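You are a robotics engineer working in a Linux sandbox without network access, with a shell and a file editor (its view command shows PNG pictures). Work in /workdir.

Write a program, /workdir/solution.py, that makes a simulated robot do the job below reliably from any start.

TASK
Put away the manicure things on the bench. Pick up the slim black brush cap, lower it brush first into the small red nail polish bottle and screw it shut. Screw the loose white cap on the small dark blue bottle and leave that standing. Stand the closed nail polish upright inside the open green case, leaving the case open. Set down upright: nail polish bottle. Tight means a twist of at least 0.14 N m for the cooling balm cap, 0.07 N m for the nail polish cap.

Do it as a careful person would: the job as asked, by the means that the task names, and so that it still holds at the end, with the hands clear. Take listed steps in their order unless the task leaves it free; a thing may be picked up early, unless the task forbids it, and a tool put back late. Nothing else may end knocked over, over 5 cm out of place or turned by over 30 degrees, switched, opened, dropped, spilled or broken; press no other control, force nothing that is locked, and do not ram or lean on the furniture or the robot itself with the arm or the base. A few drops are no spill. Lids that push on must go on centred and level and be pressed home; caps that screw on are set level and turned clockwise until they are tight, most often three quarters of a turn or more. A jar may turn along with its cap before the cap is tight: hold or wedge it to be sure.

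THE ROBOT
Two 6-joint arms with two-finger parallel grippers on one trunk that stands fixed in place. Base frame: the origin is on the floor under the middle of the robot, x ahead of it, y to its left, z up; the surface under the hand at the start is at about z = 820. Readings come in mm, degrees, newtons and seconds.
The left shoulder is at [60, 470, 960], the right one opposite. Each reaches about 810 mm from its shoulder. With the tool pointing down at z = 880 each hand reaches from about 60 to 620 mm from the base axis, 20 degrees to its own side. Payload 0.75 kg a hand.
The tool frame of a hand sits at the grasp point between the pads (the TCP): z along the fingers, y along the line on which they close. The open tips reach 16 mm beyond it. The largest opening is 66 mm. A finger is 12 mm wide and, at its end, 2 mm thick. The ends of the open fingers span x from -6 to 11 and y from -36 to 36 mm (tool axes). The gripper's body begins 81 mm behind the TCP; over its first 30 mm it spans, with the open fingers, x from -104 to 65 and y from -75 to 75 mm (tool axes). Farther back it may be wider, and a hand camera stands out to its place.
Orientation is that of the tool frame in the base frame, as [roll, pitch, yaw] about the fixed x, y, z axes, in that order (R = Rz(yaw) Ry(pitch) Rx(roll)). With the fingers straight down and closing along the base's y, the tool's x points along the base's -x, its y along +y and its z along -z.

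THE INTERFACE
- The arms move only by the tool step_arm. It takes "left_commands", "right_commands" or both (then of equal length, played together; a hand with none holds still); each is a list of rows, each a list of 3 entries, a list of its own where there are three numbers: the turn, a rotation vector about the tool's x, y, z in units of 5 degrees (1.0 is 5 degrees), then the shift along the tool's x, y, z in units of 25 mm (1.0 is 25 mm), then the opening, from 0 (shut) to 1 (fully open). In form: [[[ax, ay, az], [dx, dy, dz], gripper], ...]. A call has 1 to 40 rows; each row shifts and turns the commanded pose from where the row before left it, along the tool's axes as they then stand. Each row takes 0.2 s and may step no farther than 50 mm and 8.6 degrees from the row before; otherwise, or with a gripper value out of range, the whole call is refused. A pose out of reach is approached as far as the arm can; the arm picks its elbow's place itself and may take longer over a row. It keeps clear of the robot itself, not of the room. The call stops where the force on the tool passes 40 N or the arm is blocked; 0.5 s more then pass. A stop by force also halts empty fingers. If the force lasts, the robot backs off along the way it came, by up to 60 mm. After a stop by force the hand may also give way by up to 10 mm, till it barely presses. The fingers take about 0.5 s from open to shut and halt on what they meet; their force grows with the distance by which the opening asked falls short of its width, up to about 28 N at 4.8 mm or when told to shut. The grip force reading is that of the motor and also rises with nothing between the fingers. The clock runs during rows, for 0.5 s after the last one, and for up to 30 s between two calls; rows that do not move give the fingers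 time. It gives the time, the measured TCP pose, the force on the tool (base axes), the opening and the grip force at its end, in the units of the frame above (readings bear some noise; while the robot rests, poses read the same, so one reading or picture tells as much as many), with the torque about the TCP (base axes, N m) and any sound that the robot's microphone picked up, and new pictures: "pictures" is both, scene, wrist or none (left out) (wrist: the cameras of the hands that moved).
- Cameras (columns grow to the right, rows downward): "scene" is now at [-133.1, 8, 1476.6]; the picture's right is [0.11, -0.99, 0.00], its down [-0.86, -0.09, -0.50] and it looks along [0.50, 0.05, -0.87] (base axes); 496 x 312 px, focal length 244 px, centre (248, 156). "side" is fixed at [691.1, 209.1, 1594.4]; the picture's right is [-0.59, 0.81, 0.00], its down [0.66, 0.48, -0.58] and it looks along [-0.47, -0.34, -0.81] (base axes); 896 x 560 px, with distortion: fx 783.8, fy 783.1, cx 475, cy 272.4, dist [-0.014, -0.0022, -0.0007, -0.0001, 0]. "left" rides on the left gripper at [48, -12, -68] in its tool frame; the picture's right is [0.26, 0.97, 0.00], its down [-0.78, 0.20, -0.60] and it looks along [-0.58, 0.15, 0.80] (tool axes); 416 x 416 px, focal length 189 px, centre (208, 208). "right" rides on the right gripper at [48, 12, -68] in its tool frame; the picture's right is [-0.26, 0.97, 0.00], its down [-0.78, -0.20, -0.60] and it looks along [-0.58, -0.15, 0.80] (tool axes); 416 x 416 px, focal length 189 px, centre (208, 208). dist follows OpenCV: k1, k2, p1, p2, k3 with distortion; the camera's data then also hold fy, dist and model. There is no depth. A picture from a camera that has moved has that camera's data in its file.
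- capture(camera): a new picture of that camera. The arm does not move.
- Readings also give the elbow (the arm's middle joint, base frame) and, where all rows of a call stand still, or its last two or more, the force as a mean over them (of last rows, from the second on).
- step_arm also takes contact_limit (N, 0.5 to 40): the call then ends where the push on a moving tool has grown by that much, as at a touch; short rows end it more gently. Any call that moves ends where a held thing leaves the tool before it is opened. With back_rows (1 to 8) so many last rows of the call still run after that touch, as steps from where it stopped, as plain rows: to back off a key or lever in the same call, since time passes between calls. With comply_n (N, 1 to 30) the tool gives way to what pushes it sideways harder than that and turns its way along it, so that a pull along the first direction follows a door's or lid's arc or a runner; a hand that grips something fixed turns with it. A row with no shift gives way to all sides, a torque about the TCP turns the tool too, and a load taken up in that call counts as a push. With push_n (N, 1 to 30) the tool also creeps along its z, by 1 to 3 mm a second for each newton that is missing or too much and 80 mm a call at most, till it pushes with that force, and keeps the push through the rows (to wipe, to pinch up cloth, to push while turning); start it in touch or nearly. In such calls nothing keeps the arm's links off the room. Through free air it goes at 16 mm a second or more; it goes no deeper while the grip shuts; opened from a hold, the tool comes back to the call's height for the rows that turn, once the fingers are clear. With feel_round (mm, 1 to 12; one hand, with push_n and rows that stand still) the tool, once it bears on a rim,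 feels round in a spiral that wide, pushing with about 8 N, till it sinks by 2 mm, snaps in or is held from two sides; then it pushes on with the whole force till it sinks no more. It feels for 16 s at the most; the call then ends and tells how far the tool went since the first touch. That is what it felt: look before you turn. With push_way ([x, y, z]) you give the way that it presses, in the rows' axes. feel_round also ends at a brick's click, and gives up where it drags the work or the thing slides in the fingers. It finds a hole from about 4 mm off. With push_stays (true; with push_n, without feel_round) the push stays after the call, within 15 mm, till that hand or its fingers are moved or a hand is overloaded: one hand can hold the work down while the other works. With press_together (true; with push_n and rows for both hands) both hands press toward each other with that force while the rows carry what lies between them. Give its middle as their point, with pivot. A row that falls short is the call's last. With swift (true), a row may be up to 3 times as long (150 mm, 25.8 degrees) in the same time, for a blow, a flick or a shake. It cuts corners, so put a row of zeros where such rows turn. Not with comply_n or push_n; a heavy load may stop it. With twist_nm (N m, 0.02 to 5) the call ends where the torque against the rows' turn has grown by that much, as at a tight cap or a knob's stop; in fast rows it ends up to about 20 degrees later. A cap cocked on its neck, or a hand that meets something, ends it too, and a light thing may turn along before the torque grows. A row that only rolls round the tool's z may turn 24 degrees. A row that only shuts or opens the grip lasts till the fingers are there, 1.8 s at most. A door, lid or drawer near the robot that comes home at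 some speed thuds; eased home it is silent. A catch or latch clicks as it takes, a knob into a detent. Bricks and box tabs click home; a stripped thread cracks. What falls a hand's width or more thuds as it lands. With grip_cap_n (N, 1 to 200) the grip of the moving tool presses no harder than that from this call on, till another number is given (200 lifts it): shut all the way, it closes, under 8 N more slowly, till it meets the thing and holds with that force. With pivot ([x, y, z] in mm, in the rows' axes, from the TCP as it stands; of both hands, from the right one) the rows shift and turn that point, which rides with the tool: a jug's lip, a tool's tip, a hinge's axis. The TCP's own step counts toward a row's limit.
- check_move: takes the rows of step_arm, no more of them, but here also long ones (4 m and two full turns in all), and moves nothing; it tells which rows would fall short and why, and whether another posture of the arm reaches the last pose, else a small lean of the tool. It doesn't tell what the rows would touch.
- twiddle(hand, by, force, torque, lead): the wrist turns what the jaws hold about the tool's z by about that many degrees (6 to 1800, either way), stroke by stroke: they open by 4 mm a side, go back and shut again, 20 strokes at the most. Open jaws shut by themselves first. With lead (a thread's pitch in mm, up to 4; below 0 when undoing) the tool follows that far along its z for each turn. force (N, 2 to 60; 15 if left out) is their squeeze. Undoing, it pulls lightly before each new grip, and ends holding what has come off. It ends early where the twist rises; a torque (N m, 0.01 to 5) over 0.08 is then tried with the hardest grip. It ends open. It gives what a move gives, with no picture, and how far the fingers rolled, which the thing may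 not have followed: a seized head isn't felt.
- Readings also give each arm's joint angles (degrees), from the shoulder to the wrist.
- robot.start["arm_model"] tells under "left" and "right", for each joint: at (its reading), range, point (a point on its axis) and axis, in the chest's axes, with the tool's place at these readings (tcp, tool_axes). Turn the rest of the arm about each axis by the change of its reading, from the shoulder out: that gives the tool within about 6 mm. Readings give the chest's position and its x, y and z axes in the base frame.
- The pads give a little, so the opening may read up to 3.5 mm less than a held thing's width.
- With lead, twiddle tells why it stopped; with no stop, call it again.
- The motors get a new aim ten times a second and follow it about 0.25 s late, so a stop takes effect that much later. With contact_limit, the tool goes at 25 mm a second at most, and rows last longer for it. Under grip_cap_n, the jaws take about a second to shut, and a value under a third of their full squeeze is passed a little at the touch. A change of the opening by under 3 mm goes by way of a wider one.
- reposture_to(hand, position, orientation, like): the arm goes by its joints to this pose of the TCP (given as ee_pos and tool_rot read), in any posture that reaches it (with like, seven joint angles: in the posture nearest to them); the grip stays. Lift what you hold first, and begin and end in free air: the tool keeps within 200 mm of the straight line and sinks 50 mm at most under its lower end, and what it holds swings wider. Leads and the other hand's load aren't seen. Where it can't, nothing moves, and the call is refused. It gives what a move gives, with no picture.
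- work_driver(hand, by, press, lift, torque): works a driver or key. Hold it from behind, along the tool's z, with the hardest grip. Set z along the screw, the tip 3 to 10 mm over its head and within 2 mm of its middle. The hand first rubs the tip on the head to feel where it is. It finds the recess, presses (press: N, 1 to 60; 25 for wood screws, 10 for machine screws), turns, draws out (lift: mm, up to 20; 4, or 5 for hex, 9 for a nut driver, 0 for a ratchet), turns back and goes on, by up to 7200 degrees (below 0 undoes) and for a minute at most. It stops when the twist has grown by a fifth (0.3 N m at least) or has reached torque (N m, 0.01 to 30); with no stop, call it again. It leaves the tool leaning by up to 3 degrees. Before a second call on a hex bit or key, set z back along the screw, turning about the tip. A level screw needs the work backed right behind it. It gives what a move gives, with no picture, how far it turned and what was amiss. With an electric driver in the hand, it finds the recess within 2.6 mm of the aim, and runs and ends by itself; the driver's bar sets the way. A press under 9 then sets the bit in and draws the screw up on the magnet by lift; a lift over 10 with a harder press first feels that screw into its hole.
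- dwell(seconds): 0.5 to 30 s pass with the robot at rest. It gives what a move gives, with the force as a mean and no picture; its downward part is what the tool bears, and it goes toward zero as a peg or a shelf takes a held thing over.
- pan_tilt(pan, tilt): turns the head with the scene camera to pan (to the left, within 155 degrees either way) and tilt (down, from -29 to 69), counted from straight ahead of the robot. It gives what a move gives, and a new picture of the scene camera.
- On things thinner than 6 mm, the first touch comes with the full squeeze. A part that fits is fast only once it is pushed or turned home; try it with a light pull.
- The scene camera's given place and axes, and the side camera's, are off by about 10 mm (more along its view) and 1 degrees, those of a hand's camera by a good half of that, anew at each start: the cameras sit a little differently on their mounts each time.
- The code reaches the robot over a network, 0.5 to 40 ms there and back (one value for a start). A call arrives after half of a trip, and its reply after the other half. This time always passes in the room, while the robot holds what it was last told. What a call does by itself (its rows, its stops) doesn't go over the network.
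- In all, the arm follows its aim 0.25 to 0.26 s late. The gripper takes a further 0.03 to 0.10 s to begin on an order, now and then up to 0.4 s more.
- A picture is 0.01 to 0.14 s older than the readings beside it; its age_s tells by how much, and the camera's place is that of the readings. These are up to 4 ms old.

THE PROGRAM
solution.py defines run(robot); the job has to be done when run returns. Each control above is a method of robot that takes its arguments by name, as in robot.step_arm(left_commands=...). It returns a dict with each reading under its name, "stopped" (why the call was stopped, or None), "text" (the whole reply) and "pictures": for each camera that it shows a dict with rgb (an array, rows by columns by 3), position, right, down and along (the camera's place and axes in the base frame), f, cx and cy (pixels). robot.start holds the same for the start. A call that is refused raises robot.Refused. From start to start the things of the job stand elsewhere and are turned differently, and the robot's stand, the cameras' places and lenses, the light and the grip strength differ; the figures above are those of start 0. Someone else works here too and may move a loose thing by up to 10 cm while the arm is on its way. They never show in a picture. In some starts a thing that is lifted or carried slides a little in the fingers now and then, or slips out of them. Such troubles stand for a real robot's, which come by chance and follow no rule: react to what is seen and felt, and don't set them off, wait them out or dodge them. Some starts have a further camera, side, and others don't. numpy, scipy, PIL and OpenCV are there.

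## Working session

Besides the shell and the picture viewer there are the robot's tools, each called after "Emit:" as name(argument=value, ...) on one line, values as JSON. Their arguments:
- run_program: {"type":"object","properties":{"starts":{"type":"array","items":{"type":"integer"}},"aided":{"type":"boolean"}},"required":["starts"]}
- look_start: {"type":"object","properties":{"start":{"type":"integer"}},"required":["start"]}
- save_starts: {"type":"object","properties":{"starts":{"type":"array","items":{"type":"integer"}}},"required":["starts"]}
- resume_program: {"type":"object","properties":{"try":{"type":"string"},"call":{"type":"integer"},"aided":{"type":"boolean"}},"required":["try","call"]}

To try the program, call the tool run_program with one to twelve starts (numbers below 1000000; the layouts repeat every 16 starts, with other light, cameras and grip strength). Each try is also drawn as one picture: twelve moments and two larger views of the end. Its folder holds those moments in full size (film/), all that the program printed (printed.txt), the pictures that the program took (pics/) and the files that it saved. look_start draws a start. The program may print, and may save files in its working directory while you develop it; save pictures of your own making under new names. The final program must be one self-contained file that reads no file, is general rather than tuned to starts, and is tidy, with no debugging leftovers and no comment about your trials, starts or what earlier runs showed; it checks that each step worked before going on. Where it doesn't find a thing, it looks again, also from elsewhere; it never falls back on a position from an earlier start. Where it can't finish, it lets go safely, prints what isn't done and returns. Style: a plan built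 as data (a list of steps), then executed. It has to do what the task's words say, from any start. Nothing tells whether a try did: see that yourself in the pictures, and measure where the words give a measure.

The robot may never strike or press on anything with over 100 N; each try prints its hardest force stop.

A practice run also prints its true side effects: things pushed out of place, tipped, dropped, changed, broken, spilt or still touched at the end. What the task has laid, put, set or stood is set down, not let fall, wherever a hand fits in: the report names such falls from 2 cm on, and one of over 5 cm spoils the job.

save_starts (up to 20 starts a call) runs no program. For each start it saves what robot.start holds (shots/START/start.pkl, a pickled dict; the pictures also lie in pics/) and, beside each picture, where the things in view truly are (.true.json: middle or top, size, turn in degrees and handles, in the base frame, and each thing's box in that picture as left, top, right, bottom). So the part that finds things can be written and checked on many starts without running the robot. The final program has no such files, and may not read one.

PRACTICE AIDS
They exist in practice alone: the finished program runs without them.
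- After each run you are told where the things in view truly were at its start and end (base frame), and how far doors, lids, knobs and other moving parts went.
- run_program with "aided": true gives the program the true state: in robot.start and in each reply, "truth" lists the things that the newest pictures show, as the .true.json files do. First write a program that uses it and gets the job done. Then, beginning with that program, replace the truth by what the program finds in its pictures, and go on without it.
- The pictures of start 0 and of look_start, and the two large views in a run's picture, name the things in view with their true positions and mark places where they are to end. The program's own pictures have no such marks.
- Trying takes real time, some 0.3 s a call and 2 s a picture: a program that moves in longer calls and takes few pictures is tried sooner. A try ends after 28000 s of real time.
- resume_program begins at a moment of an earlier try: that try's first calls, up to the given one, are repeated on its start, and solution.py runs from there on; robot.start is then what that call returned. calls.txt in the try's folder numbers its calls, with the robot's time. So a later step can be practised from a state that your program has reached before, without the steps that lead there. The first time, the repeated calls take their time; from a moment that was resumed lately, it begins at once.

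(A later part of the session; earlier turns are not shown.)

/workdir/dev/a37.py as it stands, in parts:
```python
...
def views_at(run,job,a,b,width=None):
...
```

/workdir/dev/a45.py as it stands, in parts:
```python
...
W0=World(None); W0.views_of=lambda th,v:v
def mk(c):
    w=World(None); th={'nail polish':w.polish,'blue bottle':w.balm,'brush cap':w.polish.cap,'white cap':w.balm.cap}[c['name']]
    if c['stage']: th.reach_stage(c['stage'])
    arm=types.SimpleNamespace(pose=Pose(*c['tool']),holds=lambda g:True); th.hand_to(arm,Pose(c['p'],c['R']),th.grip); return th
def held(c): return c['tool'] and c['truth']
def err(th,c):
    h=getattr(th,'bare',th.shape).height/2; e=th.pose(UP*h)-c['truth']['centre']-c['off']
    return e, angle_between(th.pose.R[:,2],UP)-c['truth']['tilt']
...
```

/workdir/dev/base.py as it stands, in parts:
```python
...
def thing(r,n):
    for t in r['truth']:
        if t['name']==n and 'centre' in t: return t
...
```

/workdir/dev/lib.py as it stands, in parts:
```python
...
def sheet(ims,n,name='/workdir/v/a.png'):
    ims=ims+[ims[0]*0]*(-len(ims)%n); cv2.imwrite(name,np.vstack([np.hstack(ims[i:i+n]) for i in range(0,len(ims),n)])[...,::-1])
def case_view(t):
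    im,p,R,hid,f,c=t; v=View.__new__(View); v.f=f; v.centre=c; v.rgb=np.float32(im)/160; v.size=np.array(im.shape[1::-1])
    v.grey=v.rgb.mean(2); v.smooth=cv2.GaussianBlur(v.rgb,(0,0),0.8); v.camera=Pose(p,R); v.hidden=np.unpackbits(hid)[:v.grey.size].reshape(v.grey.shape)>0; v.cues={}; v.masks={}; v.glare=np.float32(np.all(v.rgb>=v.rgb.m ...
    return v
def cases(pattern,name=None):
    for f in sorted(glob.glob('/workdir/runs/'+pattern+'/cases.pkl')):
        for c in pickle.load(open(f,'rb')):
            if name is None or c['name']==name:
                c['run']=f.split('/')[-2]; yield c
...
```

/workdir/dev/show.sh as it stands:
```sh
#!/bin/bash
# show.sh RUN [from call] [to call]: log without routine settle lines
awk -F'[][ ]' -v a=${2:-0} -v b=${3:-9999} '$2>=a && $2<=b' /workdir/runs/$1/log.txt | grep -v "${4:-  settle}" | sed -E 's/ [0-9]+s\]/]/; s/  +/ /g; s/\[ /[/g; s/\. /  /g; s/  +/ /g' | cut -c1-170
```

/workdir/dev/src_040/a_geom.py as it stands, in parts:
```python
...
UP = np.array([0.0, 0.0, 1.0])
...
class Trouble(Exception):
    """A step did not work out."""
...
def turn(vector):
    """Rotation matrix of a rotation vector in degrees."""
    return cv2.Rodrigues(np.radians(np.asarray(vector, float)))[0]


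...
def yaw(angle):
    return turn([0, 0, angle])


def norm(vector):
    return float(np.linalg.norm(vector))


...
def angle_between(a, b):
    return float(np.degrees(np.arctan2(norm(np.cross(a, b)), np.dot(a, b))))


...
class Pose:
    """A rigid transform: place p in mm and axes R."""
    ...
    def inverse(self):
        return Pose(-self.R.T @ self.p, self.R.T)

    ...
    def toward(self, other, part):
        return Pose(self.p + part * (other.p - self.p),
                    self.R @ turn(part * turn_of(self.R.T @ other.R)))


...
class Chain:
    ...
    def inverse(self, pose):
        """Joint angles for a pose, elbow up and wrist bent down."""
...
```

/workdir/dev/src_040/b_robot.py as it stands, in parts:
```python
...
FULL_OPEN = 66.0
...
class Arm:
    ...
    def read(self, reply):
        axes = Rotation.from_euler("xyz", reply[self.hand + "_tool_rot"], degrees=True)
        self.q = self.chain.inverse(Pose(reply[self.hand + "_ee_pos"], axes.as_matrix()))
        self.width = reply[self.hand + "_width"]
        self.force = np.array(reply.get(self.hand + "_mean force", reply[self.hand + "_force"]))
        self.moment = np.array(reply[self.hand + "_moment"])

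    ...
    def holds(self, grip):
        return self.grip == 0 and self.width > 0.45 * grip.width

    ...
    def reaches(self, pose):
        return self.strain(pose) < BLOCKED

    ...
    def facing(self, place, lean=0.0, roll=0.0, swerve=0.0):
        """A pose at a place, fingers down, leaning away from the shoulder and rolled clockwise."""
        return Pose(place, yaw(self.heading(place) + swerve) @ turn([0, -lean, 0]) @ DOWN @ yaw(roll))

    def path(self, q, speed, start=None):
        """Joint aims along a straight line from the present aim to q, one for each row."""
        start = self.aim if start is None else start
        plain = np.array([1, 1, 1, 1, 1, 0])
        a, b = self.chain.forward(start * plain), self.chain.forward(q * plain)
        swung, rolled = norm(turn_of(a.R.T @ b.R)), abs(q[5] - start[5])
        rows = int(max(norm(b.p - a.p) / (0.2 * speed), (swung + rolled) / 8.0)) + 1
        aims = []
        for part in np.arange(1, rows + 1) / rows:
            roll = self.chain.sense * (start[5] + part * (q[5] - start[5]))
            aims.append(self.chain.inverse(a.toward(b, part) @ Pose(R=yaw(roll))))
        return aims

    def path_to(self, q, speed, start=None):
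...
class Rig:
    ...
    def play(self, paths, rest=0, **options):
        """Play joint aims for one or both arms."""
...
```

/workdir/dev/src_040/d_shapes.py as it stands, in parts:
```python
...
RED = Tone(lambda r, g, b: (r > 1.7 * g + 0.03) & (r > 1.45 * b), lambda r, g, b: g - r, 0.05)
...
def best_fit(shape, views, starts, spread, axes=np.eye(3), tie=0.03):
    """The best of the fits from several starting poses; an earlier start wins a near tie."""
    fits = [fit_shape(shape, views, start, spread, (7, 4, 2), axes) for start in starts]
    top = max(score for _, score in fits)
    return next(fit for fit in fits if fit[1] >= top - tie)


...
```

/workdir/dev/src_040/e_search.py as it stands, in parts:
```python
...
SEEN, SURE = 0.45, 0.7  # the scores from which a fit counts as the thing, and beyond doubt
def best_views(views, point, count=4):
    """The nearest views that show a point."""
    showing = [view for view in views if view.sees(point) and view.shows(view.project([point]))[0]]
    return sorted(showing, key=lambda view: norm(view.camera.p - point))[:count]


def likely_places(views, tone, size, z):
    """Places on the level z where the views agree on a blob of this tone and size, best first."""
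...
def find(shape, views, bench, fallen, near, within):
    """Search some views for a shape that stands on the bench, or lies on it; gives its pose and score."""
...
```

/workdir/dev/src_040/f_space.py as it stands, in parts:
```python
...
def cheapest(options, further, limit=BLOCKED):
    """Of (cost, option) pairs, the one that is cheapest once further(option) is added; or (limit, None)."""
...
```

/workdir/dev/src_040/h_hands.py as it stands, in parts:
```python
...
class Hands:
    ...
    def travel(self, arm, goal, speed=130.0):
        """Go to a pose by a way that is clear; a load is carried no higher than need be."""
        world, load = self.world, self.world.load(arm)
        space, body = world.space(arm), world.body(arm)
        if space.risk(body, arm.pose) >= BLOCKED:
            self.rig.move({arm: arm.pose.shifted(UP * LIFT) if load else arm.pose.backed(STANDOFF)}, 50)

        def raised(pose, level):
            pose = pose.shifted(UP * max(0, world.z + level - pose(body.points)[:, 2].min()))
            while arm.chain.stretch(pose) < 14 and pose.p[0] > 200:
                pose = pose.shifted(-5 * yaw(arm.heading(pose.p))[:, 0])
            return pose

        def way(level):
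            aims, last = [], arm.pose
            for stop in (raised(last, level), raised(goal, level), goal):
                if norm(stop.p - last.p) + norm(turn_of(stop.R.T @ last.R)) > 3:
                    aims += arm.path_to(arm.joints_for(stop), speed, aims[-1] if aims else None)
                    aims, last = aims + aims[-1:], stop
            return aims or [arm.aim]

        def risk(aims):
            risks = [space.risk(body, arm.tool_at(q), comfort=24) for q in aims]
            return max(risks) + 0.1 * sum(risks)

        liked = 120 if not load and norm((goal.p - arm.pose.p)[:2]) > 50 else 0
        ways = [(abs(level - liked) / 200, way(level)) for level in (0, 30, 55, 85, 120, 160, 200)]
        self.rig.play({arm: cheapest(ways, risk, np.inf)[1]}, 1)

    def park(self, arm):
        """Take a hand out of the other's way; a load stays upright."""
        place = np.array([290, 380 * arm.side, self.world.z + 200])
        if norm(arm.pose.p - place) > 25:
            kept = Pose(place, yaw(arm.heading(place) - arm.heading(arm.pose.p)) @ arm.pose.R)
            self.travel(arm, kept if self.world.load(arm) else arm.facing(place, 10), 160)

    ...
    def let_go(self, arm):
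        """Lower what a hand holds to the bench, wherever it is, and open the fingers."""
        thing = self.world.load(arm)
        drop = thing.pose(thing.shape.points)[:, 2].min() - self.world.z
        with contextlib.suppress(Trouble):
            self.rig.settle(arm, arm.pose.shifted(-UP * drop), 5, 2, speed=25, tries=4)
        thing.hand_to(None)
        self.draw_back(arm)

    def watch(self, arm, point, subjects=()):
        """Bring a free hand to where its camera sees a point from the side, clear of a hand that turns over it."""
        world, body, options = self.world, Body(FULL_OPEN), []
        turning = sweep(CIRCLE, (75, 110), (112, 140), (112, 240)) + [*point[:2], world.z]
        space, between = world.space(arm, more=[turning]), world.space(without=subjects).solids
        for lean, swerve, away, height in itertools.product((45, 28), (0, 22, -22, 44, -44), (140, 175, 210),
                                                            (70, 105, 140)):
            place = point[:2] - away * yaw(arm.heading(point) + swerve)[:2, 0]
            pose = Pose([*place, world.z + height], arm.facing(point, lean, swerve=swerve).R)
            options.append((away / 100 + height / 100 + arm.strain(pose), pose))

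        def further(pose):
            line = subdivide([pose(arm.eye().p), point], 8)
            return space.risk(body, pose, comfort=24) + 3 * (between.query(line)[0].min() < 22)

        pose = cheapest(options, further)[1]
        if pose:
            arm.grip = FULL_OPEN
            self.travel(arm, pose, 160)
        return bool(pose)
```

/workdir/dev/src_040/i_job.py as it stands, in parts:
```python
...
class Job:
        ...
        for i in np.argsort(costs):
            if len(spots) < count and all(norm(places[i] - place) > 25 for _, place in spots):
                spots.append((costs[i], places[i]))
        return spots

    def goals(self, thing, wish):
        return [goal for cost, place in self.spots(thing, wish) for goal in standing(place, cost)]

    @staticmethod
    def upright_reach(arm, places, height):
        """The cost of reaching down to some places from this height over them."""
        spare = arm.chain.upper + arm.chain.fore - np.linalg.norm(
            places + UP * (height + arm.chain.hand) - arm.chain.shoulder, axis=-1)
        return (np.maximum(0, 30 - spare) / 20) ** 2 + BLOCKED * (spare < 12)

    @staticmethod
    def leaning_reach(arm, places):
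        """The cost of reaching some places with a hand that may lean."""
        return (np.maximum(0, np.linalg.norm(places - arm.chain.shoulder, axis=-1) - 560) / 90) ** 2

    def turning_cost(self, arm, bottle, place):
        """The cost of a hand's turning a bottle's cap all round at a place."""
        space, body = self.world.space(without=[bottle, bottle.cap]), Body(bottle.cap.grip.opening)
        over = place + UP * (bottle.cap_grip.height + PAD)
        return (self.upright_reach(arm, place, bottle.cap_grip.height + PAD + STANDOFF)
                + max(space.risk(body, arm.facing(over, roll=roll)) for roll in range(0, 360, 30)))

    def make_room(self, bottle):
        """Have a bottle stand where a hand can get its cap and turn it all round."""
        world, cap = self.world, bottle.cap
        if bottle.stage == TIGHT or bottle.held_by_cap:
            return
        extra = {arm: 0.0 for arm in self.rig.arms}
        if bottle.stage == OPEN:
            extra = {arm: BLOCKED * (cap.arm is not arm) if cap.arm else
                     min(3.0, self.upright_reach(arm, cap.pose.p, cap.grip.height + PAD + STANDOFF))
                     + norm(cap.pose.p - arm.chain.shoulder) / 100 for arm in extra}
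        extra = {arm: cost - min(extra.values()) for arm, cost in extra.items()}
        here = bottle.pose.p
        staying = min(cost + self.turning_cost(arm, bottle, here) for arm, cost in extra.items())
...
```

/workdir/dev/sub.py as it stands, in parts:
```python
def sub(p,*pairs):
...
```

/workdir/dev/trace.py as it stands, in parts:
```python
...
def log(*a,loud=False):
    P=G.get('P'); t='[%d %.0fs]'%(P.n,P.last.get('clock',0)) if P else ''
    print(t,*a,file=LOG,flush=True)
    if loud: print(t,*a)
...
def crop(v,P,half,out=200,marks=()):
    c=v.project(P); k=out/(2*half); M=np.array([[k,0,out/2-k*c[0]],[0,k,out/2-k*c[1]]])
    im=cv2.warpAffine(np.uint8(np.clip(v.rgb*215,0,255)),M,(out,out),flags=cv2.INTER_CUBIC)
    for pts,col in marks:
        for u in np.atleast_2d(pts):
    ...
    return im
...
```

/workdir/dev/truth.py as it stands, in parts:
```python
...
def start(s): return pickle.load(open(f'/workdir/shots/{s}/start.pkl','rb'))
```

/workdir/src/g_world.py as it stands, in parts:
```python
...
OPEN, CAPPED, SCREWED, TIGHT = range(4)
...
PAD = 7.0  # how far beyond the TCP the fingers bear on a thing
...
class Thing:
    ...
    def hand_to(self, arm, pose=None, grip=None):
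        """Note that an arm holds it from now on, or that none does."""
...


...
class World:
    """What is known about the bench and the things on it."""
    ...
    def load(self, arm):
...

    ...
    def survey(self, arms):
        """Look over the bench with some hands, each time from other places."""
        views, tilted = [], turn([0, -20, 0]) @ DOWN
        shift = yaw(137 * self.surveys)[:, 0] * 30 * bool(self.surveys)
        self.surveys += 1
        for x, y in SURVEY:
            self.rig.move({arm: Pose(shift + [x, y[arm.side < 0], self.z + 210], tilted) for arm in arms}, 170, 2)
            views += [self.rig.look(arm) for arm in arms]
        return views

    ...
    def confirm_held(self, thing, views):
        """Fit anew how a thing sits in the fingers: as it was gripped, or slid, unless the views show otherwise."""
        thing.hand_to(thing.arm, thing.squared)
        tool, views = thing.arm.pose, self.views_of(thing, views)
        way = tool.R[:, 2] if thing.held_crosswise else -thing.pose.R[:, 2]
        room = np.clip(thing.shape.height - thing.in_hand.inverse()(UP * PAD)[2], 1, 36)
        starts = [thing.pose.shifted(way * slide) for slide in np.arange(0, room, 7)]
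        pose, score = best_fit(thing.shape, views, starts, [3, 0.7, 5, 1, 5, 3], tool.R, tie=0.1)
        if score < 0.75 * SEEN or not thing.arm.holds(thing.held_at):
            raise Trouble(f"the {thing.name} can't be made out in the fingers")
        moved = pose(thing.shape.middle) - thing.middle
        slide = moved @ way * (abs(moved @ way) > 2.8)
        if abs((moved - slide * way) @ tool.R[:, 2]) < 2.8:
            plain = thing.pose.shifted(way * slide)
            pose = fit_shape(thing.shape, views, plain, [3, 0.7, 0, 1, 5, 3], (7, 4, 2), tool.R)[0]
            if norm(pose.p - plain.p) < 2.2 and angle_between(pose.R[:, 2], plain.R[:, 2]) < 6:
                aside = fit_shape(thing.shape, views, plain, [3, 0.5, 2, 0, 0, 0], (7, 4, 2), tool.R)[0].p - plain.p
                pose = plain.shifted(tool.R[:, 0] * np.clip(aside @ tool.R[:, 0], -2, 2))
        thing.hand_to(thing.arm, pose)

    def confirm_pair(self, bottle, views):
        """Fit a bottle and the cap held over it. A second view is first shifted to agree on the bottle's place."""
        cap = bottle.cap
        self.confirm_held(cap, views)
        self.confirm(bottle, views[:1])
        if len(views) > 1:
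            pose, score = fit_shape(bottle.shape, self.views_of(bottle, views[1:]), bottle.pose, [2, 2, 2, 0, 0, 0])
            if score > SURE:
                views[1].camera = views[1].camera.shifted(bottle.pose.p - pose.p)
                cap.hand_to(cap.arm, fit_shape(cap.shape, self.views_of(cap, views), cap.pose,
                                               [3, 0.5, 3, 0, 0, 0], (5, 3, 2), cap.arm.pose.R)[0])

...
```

```bash
cd /workdir; dev/show.sh 041_start78 125 175 xxx | cut -c1-160; echo; dev/show.sh 041_start78 340 350 xxx| cut -c1-160; echo;  dev/show.sh 041_start79 20 300 | grep -v "search True.*\(blue\|white\|green\)" | cut -c1-150
```

```text
[129] lower True foot 0.1 r [315 -69.6 62.1] q6 -1 F[-6 -12 4.] w13.4
[130] grip r [314.9 -69.6 61.8] q6 -1 F[-1 -3 3.] w32.9
[132] fit 0.94 nail polish [314.7 -69.1 0 ] tilt0.0 | err[0 -1.3 0.8] tilt0 yaw-128.0 
[132] == (from 119) set the nail polish down rel 286 283
[132] plan blue bottle left lean0 q6 -54 h21 18.0 1.3s
[133] travel r [292.7 -378.9 204.5] q6 -4 F[11 5 3.] w32.9 off [2.7 1.1 4.5] 0.0s
[134] travel l [485.8 165.1 87 ] q6 -54 F[2 -1 5.] w49.1 off [2.3 -1.1 -1 ] 0.1s
[135] fit 0.89 blue bottle [483.7 167.2 0 ] tilt0.0 | err[-0.9 1.1 -0.1] tilt0 yaw-167.0 
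[136] settle l [483.7 166.5 82.7] q6 -54 F[7 -4 5.] w49.1 off [-0 -0.8 -5.3]
[137] settle l [482.6 166.3 35.7] q6 -54 F[0 -1 5.] w49.1 off [-1.2 -0.9 -1.3]
[143] settle l [484.2 167.3 28.3] q6 -54 F[6 -4 4.] w49.1 off [0.4 0.1 0.3]
[144] grip l [484 167.7 28.1] q6 -54 F[-9 5 1.] w30.7
[146] settle l [485 168 53.4] q6 -53 F[22 -14 -4.] w30.6 off [1 0.3 -2.7]
[147] travel l [405.4 170.2 59.6] q6 12 F[16 -12 -3.] w10.8 off [0.8 -0.1 3.5] 0.0s
[148] fit 0.48 blue bottle [406.1 169.9 31.7] tilt0.6 inhand[-0.5 0 0.1] a0.2 w10.8 | err[-11.5 6.2 31.6] tilt1 yaw-118.0 FAIL
[148] TROUBLE make room for the blue bottle : the blue bottle can't be made out in the fingers
[148] == (from 132) make room for the blue bottle rel 286 332
[150] SOUND heard: thud
[150] STOP stopped in row 10 (left hand): the held thing left the tool; the commanded pose is now the measured one
[150] travel l [324.7 314.7 188.2] q6 7 F[-8 4 -3.] w0.1 off [34.7 -65.3 -11.8] 0.0s
[150] TROUBLE find the things : a move was stopped in row 10 (left hand): the held thing left the tool; the commanded pose is now the measured one
[150] == (from 148) find the things rel 286 135
[151] travel l [293.2 373.2 198.2] q6 2 F[11 -6 3.] w0.1 off [3.2 -6.8 -1.8] 0.0s
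[166] search True 10 nail polish [314.9 -68.9 0 ] tilt0.0 | err[0.2 -1.1 0.8] tilt0 yaw-128.0
[166] search True 10 blue bottle [436.8 348.7 15.8] tilt90.0 | err[-2.8 -0.3 -0.2] tilt90 yaw-135.0
[166] search True 10 white cap [339.4 4 0 ] tilt0.0 | err[-0.3 -1.1 -0.3] tilt0 yaw-90.0
[166] search True 10 green case [434.1 24.2 0 ] tilt0.0 | err[-0.5 0.1 0 ] tilt0 yaw24.0
[166] == (from 150) find the things rel 286 315
[166] plan blue bottle left lean105 q6 142 h16 18.0 0.1s
[167] travel r [291 -382.3 202.1] q6 -4 F[11 5 3.] w32.9 off [1 -2.3 2.1] 0.0s
[168] travel l [437.8 347.1 81.6] q6 142 F[1 -0 6.] w48.9 off [1.9 -2.6 1.1] 0.1s
[169] search False 1 blue bottle [437 347.7 15.8] tilt90.0 | err[-2.6 -1.3 -0.2] tilt90 yaw-135.0
[169] fit 0.61 blue bottle [437 347.7 15.8] tilt90.0 | err[-2.6 -1.3 -0.2] tilt90 yaw-135.0 
[170] settle l [436.2 349.3 79.8] q6 141 F[3 -2 5.] w48.9 off [0.2 0.7 -0.7]
[171] settle l [445.3 340.2 32.1] q6 143 F[2 1 6.] w48.9 off [-0.1 0.8 0.8]
[173] settle l [447.4 337.7 22.6] q6 143 F[-10 2 -1.] w48.9 off [0.3 -0.1 0.1]
[174] grip l [447.6 337.6 22.8] q6 143 F[-8 3 -0.] w30.6

[342] settle r [422.2 -87.9 88.2] q6 165 F[-2 -2 -10.] w21.9 off [-0.6 -1.2 -4.5]
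[344] thread True [0.26, 0.55]
[344] == (from 336) screw the white cap on rel 286 15
[344] meeting [361.1 -35.7 929.6] 0.3s
[345] travel l [286.7 382.8 198.7] q6 -1 F[8 -4 -1.] w65.6 off [-3.3 2.8 -1.3] 0.0s
[346] DROP blue bottle2 0.39 blue bottle [397.8 -49 66.7] tilt10.6 inhand[0.5 4.6 -3.5] a7.1 w21.9 | err[-0.8 -0.3 2 ] tilt18 yaw-102.0
[347] MOVED travel soap case lid [414.0, 66.0, 887.0] [415.0, 70.0, 887.0]
[347] grip r [399.4 -66.5 135.7] q6 51 F[15 16 1.] w26.6
[349] grip r [399.6 -66.9 136.2] q6 51 F[10 10 -2.] w0.1
[349] travel r [399.6 -66.9 136.2] q6 51 F[10 10 -2.] w0.1 off [38.5 -31.2 27 ] 0.6s
[349] TROUBLE tighten the white cap : test drop
[349] == (from 344) tighten the white cap rel 286 16

[24] search True 16 nail polish [349.3 -255.8 0 ] tilt0.0 | err[-3.7 -3.8 2.6] tilt0 yaw101.0
[24] search True 16 brush cap [396.1 -254.1 0 ] tilt0.0 | err[-3.9 -4.1 1.7] tilt0 yaw-90.0
[24] z 821.8 [-2.3 -3.8 1.8] 5s
[24] == (from 0) look over the bench rel 191 139
[24] plan brush cap right lean0 q6 0 h45 18.0 0.5s
[25] travel l [290.4 376.7 203.4] q6 -2 F[11 -5 5.] w66.0 off [0.4 -3.3 3.4] 0.0s
[26] travel r [394.6 -254 113.4] q6 0 F[2 2 7.] w33.0 off [-1.5 0.1 1.4] 0.0s
[27] fit 1.00 brush cap [395.8 -253.8 0 ] tilt0.0 | err[-1.9 0 -0.1] tilt0 yaw-90.0 
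[33] grip r [396.4 -253.3 52.4] q6 0 F[-12 -8 -0.] w13.7
[36] travel r [350.1 -254.6 111.4] q6 -161 F[13 9 1.] w13.7 off [1.5 1.4 1.4] 0.3s
[37] search True 1 nail polish [356.7 -308.3 0 ] tilt0.0 | err[-2 -0.5 0.8] tilt0 yaw93.0
[37] fit 0.00 nail polish [356.7 -308.3 0 ] tilt0.0 | err[-2 -0.5 0.8] tilt0 yaw93.0 FAIL
[37] TROUBLE lower the brush cap into the nail polish : the nail polish is not as it was
[37] == (from 24) lower the brush cap into the nail polish rel 18 139
[38] travel r [355.1 -307.1 109.8] q6 -169 F[13 8 0.] w13.7 off [-1 1.3 -0.1] 0.1s
[39] fit 0.96 nail polish [356.7 -307.9 0 ] tilt0.0 | err[-2 -0.1 0.8] tilt0 yaw93.0 
[40] travel l [243 -173.1 57.9] q6 53 F[0 -5 5.] w66.0 off [5.4 6.5 -12.1] 0.1s
[42] fit 0.71 brush cap [354.5 -308.1 57.3] tilt0.2 inhand[-0.2 -0 0.4] a0.5 w13.7 | err[-1.2 -0.4 -0.9] tilt0 yaw75.0 
[42] fit 0.96 nail polish [357.2 -307.8 0 ] tilt0.0 | err[-1.5 -0.1 0.8] tilt0 yaw93.0 
[42] pair b [-2.3 -0.3 -22.5] [-2.9 -0.8]
[48] fit 0.77 brush cap [356.4 -308.5 38 ] tilt1.8 inhand[-0.6 0 -0.3] a0.5 w13.7 | err[-2.1 -0.2 -0.1] tilt2 yaw75.0 
[48] fit 0.96 nail polish [356.6 -307.8 0 ] tilt0.0 | err[-2.1 0 0.8] tilt0 yaw93.0 
[48] pair b [-0.3 0.6 -2 ] [-1.2 0.7]
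[50] enter True n [0 0 0.] at [-0.8 -0.5 4.3] r [355.2 -308.2 83.4] q6 -170 F[2 0 6.] w13.7
[57] lower True foot -0.8 r [357.8 -307.4 61.4] q6 -170 F[-11 -4 8.] w13.7
[59] == (from 37) lower the brush cap into the nail polish rel 18 139
[60] travel l [232.6 -179.9 66.4] q6 54 F[-0 8 -6.] w66.0 off [-5 -0.4 -3.6] 0.0s
[62] twist 336 r [362.1 -307.2 58.7] q6 166 F[3 -1 14.] w13.7 T 0.15
[66] thread True [0.19, 0.55]
[66] == (from 59) screw the brush cap on rel 182 139
[66] meeting [362.6 -80.6 926 ] 0.0s
[67] travel l [290.8 378.5 202.2] q6 -4 F[10 -4 3.] w66.0 off [0.8 -1.5 2.2] 0.0s
[69] travel r [363.2 -83.2 105.5] q6 -154 F[-10 -8 1.] w13.7 off [0.5 -2.5 1.3] 0.1s
[70] travel l [364.4 -0.5 117 ] q6 107 F[3 -2 6.] w43.9 off [1.9 5.1 -7 ] 0.0s
[72] fit 0.58 nail polish [360.8 -40 66.1] tilt45.9 inhand[-1.6 -0 -3.7] a1.7 w13.7 | err[-0.6 -1 0.5] tilt47 yaw-152.0 
[77] grip l [362.4 -47.5 82.2] q6 107 F[-10 14 2.] w24.9
[86] tight True r [364.4 -82 105.3] q6 -137 F[-5 -5 2.] w13.7 4 30 4 28 30 28 31 22 35 [-155.0, 14.0]
[87] grip l [362.2 -49 81.3] q6 107 F[-2 4 2.] w42.4
[88] == (from 66) tighten the brush cap rel 191 139
[89] travel l [286 378.9 205.4] q6 -2 F[10 -5 4.] w42.4 off [-4 -1.1 5.4] 0.0s
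[90] DROP nail polish3 0.93 nail polish [315.4 20.6 34.7] tilt0.4 inhand[-1 0.4 -1.8] a2.0 w13.7 | err[1.6 0.4 1.4] tilt1 yaw-71.0
[91] grip r [315.1 20.7 90.1] q6 -149 F[7 14 4.] w19.0
[93] grip r [315 20.7 90 ] q6 -149 F[-3 -7 -2.] w0.0
[93] travel r [315 20.7 90 ] q6 -149 F[-3 -7 -2.] w0.0 off [-0.6 -0 3.8] 0.1s
[93] TROUBLE set the nail polish down : test drop
[93] == (from 88) set the nail polish down rel 176 139
[95] travel r [291.2 -379.2 202.9] q6 -4 F[10 5 3.] w0.0 off [1.2 0.8 2.9] 0.1s
[110] search True 10 nail polish [283.8 43.7 13.1] tilt90.0 | err[-0.1 0.8 0.1] tilt92 yaw130.0
[110] search False 10 blue bottle [442.7 -91.4 0 ] tilt0.0 | err[0 -0.6 -0.1] tilt0 yaw49.0
[110] == (from 93) find the things rel 176 139
[110] plan nail polish left lean90 q6 -83 h12 18.0 0.3s
[111] travel r [290.5 -380.7 200.9] q6 -4 F[10 5 3.] w0.0 off [0.5 -0.7 0.9] 0.0s
[112] travel l [288.5 23.3 83.9] q6 -83 F[10 -18 4.] w43.9 off [3.1 1.7 1.3] 0.1s
[113] search False 1 nail polish [284.9 43.7 13.1] tilt90.0 | err[0.7 1.2 0.1] tilt92 yaw130.0
[113] fit 0.61 nail polish [284.9 43.7 13.1] tilt90.0 | err[0.7 1.2 0.1] tilt92 yaw130.0 
[118] grip l [277.1 35 25.4] q6 -85 F[12 -23 -0.] w26.3
[119] meeting [359.9 -11.7 911.3] 0.1s
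[120] DROP nail polish3 0.18 nail polish [300 33.6 47.8] tilt82.8 inhand[-0.6 -0 5.6] a89.9 w25.8 | err[1.1 0.8 0 ] tilt87 yaw133.0
[121] grip l [294.4 24.8 63.3] q6 -80 F[11 -18 -2.] w31.1
[123] grip l [294.4 25 63.7] q6 -80 F[7 -12 -3.] w0.0
[123] travel l [294.4 25 63.7] q6 -80 F[7 -12 -3.] w0.0 off [-65.5 36.8 -25.8] 0.0s
[123] TROUBLE right what has fallen : test drop
[123] == (from 110) right what has fallen rel 180 139
[125] travel l [287.3 376.4 199.2] q6 -3 F[10 -4 6.] w0.0 off [-2.7 -3.6 -0.8] 0.0s
[140] search False 10 nail polish [299.7 33.4 49.9] tilt82.5 | err[0.9 42.4 39.2] tilt92 yaw-39.0
[141] travel l [291.6 377.8 200.4] q6 -3 F[10 -5 4.] w0.0 off [1.6 -2.2 0.4] 0.0s
[142] travel r [289.8 -381.8 201.7] q6 -3 F[10 6 3.] w0.0 off [-0.2 -1.8 1.7] 0.0s
[157] search False 10 nail polish [299.7 33.4 49.9] tilt82.5 | err[0.9 42.4 39.2] tilt92 yaw-39.0
[157] search False 10 green case [268.1 108.7 0 ] tilt0.0 | err[2.4 1.5 0 ] tilt0 yaw10.0
[157] TROUBLE find the things : the nail polish is nowhere to be seen
[157] == (from 123) find the things rel 180 139
[158] travel l [291.5 380.8 202.3] q6 -4 F[10 -5 4.] w0.0 off [1.5 0.8 2.3] 0.0s
[159] travel r [289.6 -384.9 201.8] q6 -4 F[10 5 3.] w0.0 off [-0.4 -4.9 1.8] 0.0s
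[174] search True 10 nail polish [297.7 -8.1 13.1] tilt90.0 | err[-0.3 0.1 0.1] tilt92 yaw-39.0
[174] == (from 157) find the things rel 180 139
[174] plan nail polish left lean90 q6 -67 h12 18.0 0.1s
[175] travel r [287.5 -378.5 202 ] q6 -2 F[10 5 3.] w0.0 off [-2.5 1.5 2 ] 0.0s
[176] travel l [293.3 -18.9 80.6] q6 -67 F[2 -5 6.] w44.5 off [3.3 -1.6 0.5] 0.1s
[177] fit 0.90 nail polish [297.1 -6.9 13.1] tilt90.0 | err[-1.1 1.4 0.1] tilt92 yaw-39.0 
[188] grip l [288.9 -16.3 20.6] q6 -68 F[-8 15 0.] w27.9
[190] meeting [359.9 -15.9 908.5] 0.1s
[191] DROP nail polish3 0.53 nail polish [336.8 -9.5 62.7] tilt60.7 inhand[0.4 -0 0.5] a90.1 w0.0 | err[-0.4 20.4 41.4] tilt88 yaw-7.0
[192] grip l [334.5 -16.2 75.9] q6 -70 F[13 -16 -3.] w6.1
[194] grip l [334.5 -15.5 76.5] q6 -70 F[6 -9 -5.] w0.1
[194] travel l [334.5 -15.5 76.5] q6 -70 F[6 -9 -5.] w0.1 off [-25.4 0.5 -10.2] 0.0s
[194] TROUBLE right what has fallen : test drop
[194] == (from 174) right what has fallen rel 180 139
[196] travel l [288.1 379.1 204.8] q6 -3 F[10 -5 4.] w0.1 off [-1.9 -0.9 4.8] 0.0s
[211] search True 10 nail polish [340.2 -24.4 13.1] tilt90.0 | err[4.7 3.7 -17.9] tilt90 yaw-5.0
[211] search False 10 white cap [338.2 -53.5 0 ] tilt0.0 | err[-0.5 2.2 -0.3] tilt0 yaw-90.0
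[211] search False 10 green case [267.6 108.9 0 ] tilt0.0 | err[1.9 1.7 0 ] tilt0 yaw10.0
[211] == (from 194) find the things rel 180 139
[211] plan nail polish right lean90 q6 151 h12 18.0 0.2s
[212] travel l [287.4 377.2 202.1] q6 -2 F[10 -5 4.] w0.1 off [-2.6 -2.8 2.1] 0.0s
[213] travel r [341.9 -37.4 77.6] q6 151 F[2 4 5.] w43.9 off [3 -1 -2.5] 0.1s
[214] search False 1 nail polish [340.2 -24.4 13.1] tilt90.0 | err[4.7 3.7 -17.9] tilt90 yaw-5.0
[214] fit 0.17 nail polish [340.2 -24.4 13.1] tilt90.0 | err[4.7 3.7 -17.9] tilt90 yaw-5.0 FAIL
[214] TROUBLE right what has fallen : the nail polish is not as it was
[214] == (from 211) right what has fallen rel 180 139
[215] travel r [289.4 -380.2 200.2] q6 -4 F[10 5 3.] w43.9 off [-0.6 -0.2 0.2] 0.1s
[230] search True 10 nail polish [341.5 -30.3 13.1] tilt90.0 | err[6.5 -2.2 -17.9] tilt90 yaw-5.0
[230] search False 10 white cap [338.2 -53.5 0 ] tilt0.0 | err[-0.5 2.2 -0.3] tilt0 yaw-90.0
[230] == (from 214) find the things rel 180 139
[230] plan nail polish right lean90 q6 148 h12 18.0 0.2s
[231] travel l [294.2 380 202 ] q6 -4 F[10 -5 4.] w0.1 off [4.2 0 2 ] 0.0s
[232] travel r [342.8 -43.8 78.9] q6 148 F[1 3 6.] w43.9 off [2.2 -1.5 -1.2] 0.1s
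[233] search False 1 nail polish [341.5 -30.3 13.1] tilt90.0 | err[6.5 -2.2 -17.9] tilt90 yaw-5.0
[233] fit 0.20 nail polish [341.5 -30.3 13.1] tilt90.0 | err[6.5 -2.2 -17.9] tilt90 yaw-5.0 FAIL
[233] TROUBLE right what has fallen : the nail polish is not as it was
[233] == (from 230) right what has fallen rel 180 139
[234] travel r [289.2 -380.4 204.1] q6 -3 F[11 6 4.] w43.9 off [-0.8 -0.4 4.1] 0.1s
[249] search True 10 nail polish [341.9 -29.8 13.1] tilt90.0 | err[6.9 -1.8 -17.9] tilt90 yaw-5.0
[249] search False 10 white cap [338.2 -53.5 0 ] tilt0.0 | err[-0.5 2.2 -0.3] tilt0 yaw-90.0
[249] == (from 233) find the things rel 180 139
[249] plan nail polish right lean90 q6 148 h12 18.0 0.2s
[250] travel l [288.5 380.8 200 ] q6 -3 F[11 -5 4.] w0.1 off [-1.5 0.8 -0 ] 0.0s
[251] travel r [343.3 -43.4 80.9] q6 148 F[2 3 6.] w43.9 off [2.3 -1.6 0.8] 0.1s
[252] search False 1 nail polish [341.9 -29.8 13.1] tilt90.0 | err[6.9 -1.8 -17.9] tilt90 yaw-5.0
[252] fit 0.29 nail polish [341.9 -29.8 13.1] tilt90.0 | err[6.9 -1.8 -17.9] tilt90 yaw-5.0 FAIL
[252] TROUBLE right what has fallen : the nail polish is not as it was
[252] == (from 249) right what has fallen rel 180 139
[253] travel r [289.8 -379.3 201.5] q6 -3 F[10 6 3.] w43.9 off [-0.2 0.7 1.5] 0.1s
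[268] search False 10 nail polish [341.9 -29.8 13.1] tilt90.0 | err[6.9 -1.8 -17.9] tilt90 yaw-5.0
[268] search False 10 white cap [338.2 -53.5 0 ] tilt0.0 | err[-0.5 2.2 -0.3] tilt0 yaw-90.0
[268] search False 10 green case [267.8 108.6 0 ] tilt0.0 | err[2.1 1.4 0 ] tilt0 yaw10.0
[269] travel r [287.6 -380.8 201.7] q6 -3 F[10 6 3.] w43.9 off [-2.4 -0.8 1.7] 0.0s
[270] travel l [291.2 378.4 201.8] q6 -3 F[10 -5 4.] w0.1 off [1.2 -1.6 1.8] 0.0s
[285] search True 10 nail polish [342.7 -27.7 13.1] tilt90.0 | err[7.9 0.4 -17.9] tilt90 yaw-5.0
[285] search False 10 white cap [338.2 -53.5 0 ] tilt0.0 | err[-0.5 2.2 -0.3] tilt0 yaw-90.0
[285] == (from 252) find the things rel 180 139
[285] plan nail polish right lean90 q6 148 h12 18.0 0.2s
[286] travel l [292.5 378.9 199.6] q6 -3 F[11 -5 4.] w0.1 off [2.5 -1.1 -0.4] 0.0s
[287] travel r [344.1 -41.5 81.5] q6 148 F[2 4 6.] w43.9 off [2.1 -1.8 1.4] 0.1s
[288] search False 1 nail polish [342.7 -27.7 13.1] tilt90.0 | err[7.9 0.4 -17.9] tilt90 yaw-5.0
[288] fit 0.12 nail polish [342.7 -27.7 13.1] tilt90.0 | err[7.9 0.4 -17.9] tilt90 yaw-5.0 FAIL
[288] TROUBLE right what has fallen : the nail polish is not as it was
[288] == (from 285) right what has fallen rel 180 139
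[289] travel r [287.1 -378.9 199.5] q6 -3 F[10 6 3.] w43.9 off [-2.9 1.1 -0.5] 0.1s
```

```bash
cd /workdir; python3 - <<'E'
import glob,re,numpy as np
R=[]
for f in sorted(glob.glob('runs/0[2-4]*/log.txt')):
    L=open(f).read().split('\n')
    for i,l in enumerate(L):
        if '  travel' in l:
            o=np.array(l.split('off [')[1].split(']')[0].split(),float); n=np.linalg.norm(o)
            bad=any('TROUBLE' in x for x in L[i:i+2])
            R.append(n)
            if n>17 and not bad: print(f.split('/')[1],re.sub(' +',' ',l)[:110])
print(len(R),np.percentile(R,[50,90,99]))
E
cat dev/a45.py
```

```text
022_start14 [215 312s] travel r [434.3 21.9 138. ] q6 -12 F[6. 8. 6.] w13.9 off [ 0.1 2.1 18.1] 0.1s
023_start23 [67 84s] travel r [399.7 -78. 125.3] q6 -161 F[8. 9. 6.] w13.9 off [ 4.2 1. 17.2] 0.2s
024_start39 [252 357s] travel l [317.1 -17.2 138.7] q6 6 F[ 4. -8. 6.] w32.6 off [ 1.7 1.5 18.7] 0.0s
029_start45 [151 214s] travel r [417. -35.5 124.1] q6 -159 F[6. 7. 5.] w22.0 off [ 0.2 0.8 17.7] 0.3s
029_start46 [217 319s] travel r [432.6 22.7 140.9] q6 -11 F[7. 8. 6.] w13.9 off [-0.4 1.9 19.7] 0.1s
037_start62 [435 500s] travel r [ 289.8 -368.6 224.9] q6 2 F[-1. -0. -9.] w66.0 off [-0.2 11.4 24.9] 0.1s
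039_start67 [129 201s] travel l [419.5 53.2 102.2] q6 168 F[ 20. -25. 3.] w13.8 off [ 4.6 2.7 -18.2] 0.2s
039_start67 [255 390s] travel r [341.6 1.6 98.1] q6 57 F[4. 7. 5.] w40.9 off [ 2. 1.7 20.1] 0.1s
041_start76 [337 460s] travel l [418.5 30.5 63.2] q6 -1 F[-3. 4. 0.] w22.0 off [ -6.9 -39.2 4. ] 0.0s
041_start78 [226 297s] travel r [341.9 7.8 96.4] q6 43 F[ 5. 11. 5.] w40.6 off [ 2.5 3.8 18.4] 0.0s
041_start80 [167 236s] travel l [269.9 368.4 204.8] q6 4 F[10. -7. 7.] w0.0 off [-20.1 -11.6 4.8] 0.1s
041_start81 [328 444s] travel l [404.5 44.6 100. ] q6 175 F[ 18. -19. 0.] w21.9 off [45.1 60.2 -9.2] 0.1s
041_start81 [381 518s] travel l [403.9 33.1 103. ] q6 175 F[ 18. -19. -0.] w21.7 off [43.9 48.4 -6.8] 0.1s
2133 [ 4.13884042  9.72398711 50.3899469 ]
from lib import *
import types, multiprocessing as mp
W0=World(None); W0.views_of=lambda th,v:v
def mk(c):
    w=World(None); th={'nail polish':w.polish,'blue bottle':w.balm,'brush cap':w.polish.cap,'white cap':w.balm.cap}[c['name']]
    if c['stage']: th.reach_stage(c['stage'])
    arm=types.SimpleNamespace(pose=Pose(*c['tool']),holds=lambda g:True); th.hand_to(arm,Pose(c['p'],c['R']),th.grip); return th
def held(c): return c['tool'] and c['truth']
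def err(th,c):
    h=getattr(th,'bare',th.shape).height/2; e=th.pose(UP*h)-c['truth']['centre']-c['off']
    return e, angle_between(th.pose.R[:,2],UP)-c['truth']['tilt']
def one(a):
    c,fn,fake=a; V=[case_view(t) for t in c['views']]; th=mk(c)
    if fake:
        if th.held_crosswise: return None
        e,_=err(th,c)
        if abs(e[2])>3: return None
        if th.shape.height-th.in_hand.inverse()(UP*PAD)[2]+fake>th.shape.height-8: return None
        th.hand_to(th.arm,th.pose.shifted(th.pose.R[:,2]*fake))
    e0=err(th,c)[0]
    try: globals()[fn](W0,th,V)
    except Trouble: return (c['run'],c['n'],c['name'],c['stage'],len(V),e0[2],np.nan,np.nan,np.nan)
    e,t=err(th,c); return (c['run'],c['n'],c['name'],c['stage'],len(V),e0[2],e[2],norm(e[:2]),t)
cur=World.confirm_held
def test(fn,pats=('02[3-9]*','03*'),fakes=(0,),show=12):
    for fake in fakes:
        R=[]
        for pat in pats:
          for f in sorted(glob.glob('/workdir/runs/'+pat)):
            C=[c for c in cases(f.split('/')[-1]) if held(c)]
            if fake: C=[c for c in C if len(c['views'])==1 or c['n']%3==0]
            with mp.Pool(2) as p: R+=[r for r in p.map(one,[(c,fn,fake) for c in C]) if r]
        A=np.array([r[5:] for r in R]); bad=[r for r in R if not(abs(r[6])<3.5 and abs(r[8])<4)]
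        print(fn,'fake',fake,'n',len(R),'fail',np.isnan(A[:,1]).sum(),'bad',len(bad),'rms z %.2f xy %.2f tilt %.2f'%tuple(np.sqrt(np.nanmean(A[:,1:]**2,0))))
        for r in bad[:show]: print('  ',r[0][:3]+r[0][9:],r[1],r[2][:5],r[3],'v',r[4],'e0 %.1f z %.1f xy %.1f t %.1f'%r[5:])
if __name__=='__main__': test('cur',fakes=(0,12))
```

```bash
cd /workdir/dev; cp -r ../src src_041; cat > x.py <<'E'
from sub import sub
sub('src/b_robot.py',
("""        rows = int(max(norm(b.p - a.p) / (0.2 * speed), (swung + rolled) / 8.0)) + 1
        aims = []
        for part in np.arange(1, rows + 1) / rows:
            roll = self.chain.sense * (start[5] + part * (q[5] - start[5]))
            aims.append(self.chain.inverse(a.toward(b, part) @ Pose(R=yaw(roll))))
        return aims
""","""        rows = int(max(norm(b.p - a.p) / (0.2 * speed), (swung + rolled) / 7.2)) + 1
        aims = [self.chain.inverse(a.toward(b, part)) + (start + part * (q - start)) * (1 - plain)
                for part in np.arange(1, rows + 1) / rows]
        return list(np.clip(aims, *(self.chain.limits + [1, -1]).T))
"""))
sub('src/h_hands.py',
("""        self.rig.play({arm: cheapest(ways, risk, np.inf)[1]}, 1)
""","""        self.rig.play({arm: cheapest(ways, risk, np.inf)[1]}, 1)
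        if norm(arm.pose.p - goal.p) > 35:
            raise Trouble(f"the {arm.hand} hand did not get to its place")
"""),
("""kept if self.world.load(arm) else arm.facing(place, 10), 160)""","""kept if self.world.load(arm) and arm.reaches(kept) else arm.facing(place, 10), 160)"""),
("""        drop = thing.pose(thing.shape.points)[:, 2].min() - self.world.z
""","""        drop = max(0, thing.pose(thing.shape.points)[:, 2].min() - self.world.z)
"""),
("""    def watch(self, arm""","""    def give_up(self, thing):
        \"\"\"Part with a thing that has slid out of its grip. It may still hang by its top, so it is lowered first.\"\"\"
        if thing.arm.width > 3:
            thing.hand_to(thing.arm, thing.pose @ Pose(UP * (thing.held_at.height + 5 - thing.shape.height)))
            self.let_go(thing.arm)
        thing.hand_to(None)
        thing.lost = True

    def watch(self, arm"""))
sub('src/i_job.py',
("""                thing.hand_to(None)
                thing.lost = True
        if self.in_doubt:""","""                self.hands.give_up(thing)
        if self.in_doubt:"""),
("""        if bottle.stage == TIGHT or bottle.held_by_cap:
""","""        if bottle.stage == TIGHT or bottle.held_by_cap and angle_between(bottle.in_hand.R[:, 2], -UP) < 15:
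"""))
sub('src/g_world.py',
("""        self.surveys += 1
""","""        self.surveys += 1
        for arm in arms:
            arm.grip = arm.grip if self.load(arm) else FULL_OPEN
"""),
("""        if score < 0.75 * SEEN or not thing.arm.holds(thing.held_at):
""","""        if score < SEEN:
            self.check_swing(thing, views, starts[:3], max(SEEN, score + 0.15))
        if score < 0.75 * SEEN or not thing.arm.holds(thing.held_at):
"""),
("""    def confirm_pair(""","""    @staticmethod
    def check_swing(thing, views, starts, least):
        \"\"\"Note it as a trouble if the views show that a thing has swung between the pads.\"\"\"
        pads = thing.arm.pose @ Pose(UP * PAD)
        swings = [pads @ Pose(R=turn([0, angle, 0])) @ pads.inverse() for angle in (18, -18, 36, -36, 54, -54)]
        pose, score = best_fit(thing.shape, views, [swung @ start for start in starts for swung in swings],
                               [5, 0.7, 5, 1, 10, 3], pads.R)
        if score > least:
            thing.hand_to(thing.arm, pose)
            raise Trouble(f"the {thing.name} has swung in the fingers")

    def confirm_pair("""))
E
python3 x.py; cat > a56.py <<'E'
from a45 import *
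def one2(c):
    V=[case_view(t) for t in c['views']]; th=mk(c)
    try: World.confirm_held(W0,th,V); return None
    except Trouble as t:
        e,tl=err(th,c); return (c['run'],c['n'],c['name'],len(V),str(t)[-22:],e.round(1),round(tl,1),c['truth']['tilt'])
W0.check_swing=World.check_swing
n=0
for f in sorted(glob.glob('/workdir/runs/0[34]*')):
    C=[c for c in cases(f.split('/')[-1]) if held(c)]; n+=len(C)
    with mp.Pool(2) as p:
        for r in p.map(one2,C):
            if r: print(*r)
print(n)
E
time python3 a56.py
```

```text
032_start49 235 blue bottle 1 ade out in the fingers [-29.8 -55.5  54.1] -89.3 90
041_start78 180 blue bottle 2 s swung in the fingers [ 1.4 -1.8  0.8] 0.9 71
041_start81 115 nail polish 1 s swung in the fingers [1.  0.  0.1] 0.7 53
041_start81 117 nail polish 1 s swung in the fingers [0.8 0.4 0.1] 0.8 53
041_start81 119 nail polish 1 s swung in the fingers [0.4 0.3 0.2] 0.1 53
471
real	0m15.286s
user	0m25.287s
sys	0m2.180s
```

```bash
cd /workdir/dev; cat > a57.py <<'E'
from a37 import *
run='041_start79'
job=load(run+'/state_123'); w=job.world
n=[int(f.split('/')[-1][:3]) for f in sorted(glob.glob('/workdir/runs/'+run+'/pics/*.png')) if '.' not in f.split('/')[-1][:-4]]
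print(n)
E
python3 a57.py
```

```text
[0, 0, 0, 0, 2, 3, 5, 6, 9, 10, 12, 13, 15, 16, 19, 20, 22, 23, 26, 27, 31, 44, 46, 49, 50, 55, 56, 68, 69, 76, 77, 85, 86, 116, 117, 119, 120, 123, 124, 126, 127, 129, 130, 134, 151, 152, 154, 155, 157, 158, 160, 161, 163, 164, 169, 170, 172, 173, 175, 176, 179, 180, 182, 183, 188, 189, 191, 192, 194, 195, 197, 198, 200, 201, 205, 228, 229, 231, 232, 234, 235, 237, 238, 241, 242, 245, 249, 250, 252, 253, 255, 256, 258, 259, 261, 262, 266, 269, 270, 273, 274, 276, 277, 279, 280, 282, 283, 287, 290, 291, 293, 294, 296, 297, 299, 300, 303, 304, 308, 309, 311, 312, 314, 315, 317, 318, 321, 322, 325]
```

```bash
cd /workdir/dev; cat > a57.py <<'E'
from a37 import *
run='041_start79'
job=load(run+'/state_123'); w=job.world; th=w.polish
for a,b in((150,165),(168,184)):
    V=views_at(run,job,a,b,width=0.1)
    P=np.array([298,-8,w.z+13])
    print([ (p[:2].round()) for p in likely_places(V,RED,13.1,w.z+13.1)[:6]])
    print([(x[0] and x[0].p.round(),round(x[1],2)) for x in (find(th.shape,V,w.z,f,th.pose.p,300) for f in (False,True))])
    B=best_views(V,P,6); print(len(B))
    if a==150: ims=[]
    ims+=[crop(v,P,60,240) for v in B]+[np.zeros((240,240,3),np.uint8)]*(6-len(B))
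sheet(ims,6)
E
python3 a57.py
```

```text
[array([656.,  73.]), array([305., -17.])]
[(array([638.,  71., 822.]), 0.02), (array([644.,  55., 835.]), 0.03)]
0
[array([656.,  64.]), array([659.,  88.]), array([659., 130.]), array([656., 109.])]
[(array([638.,  70., 822.]), 0.04), (array([679.,  99., 835.]), 0.04)]
0
```

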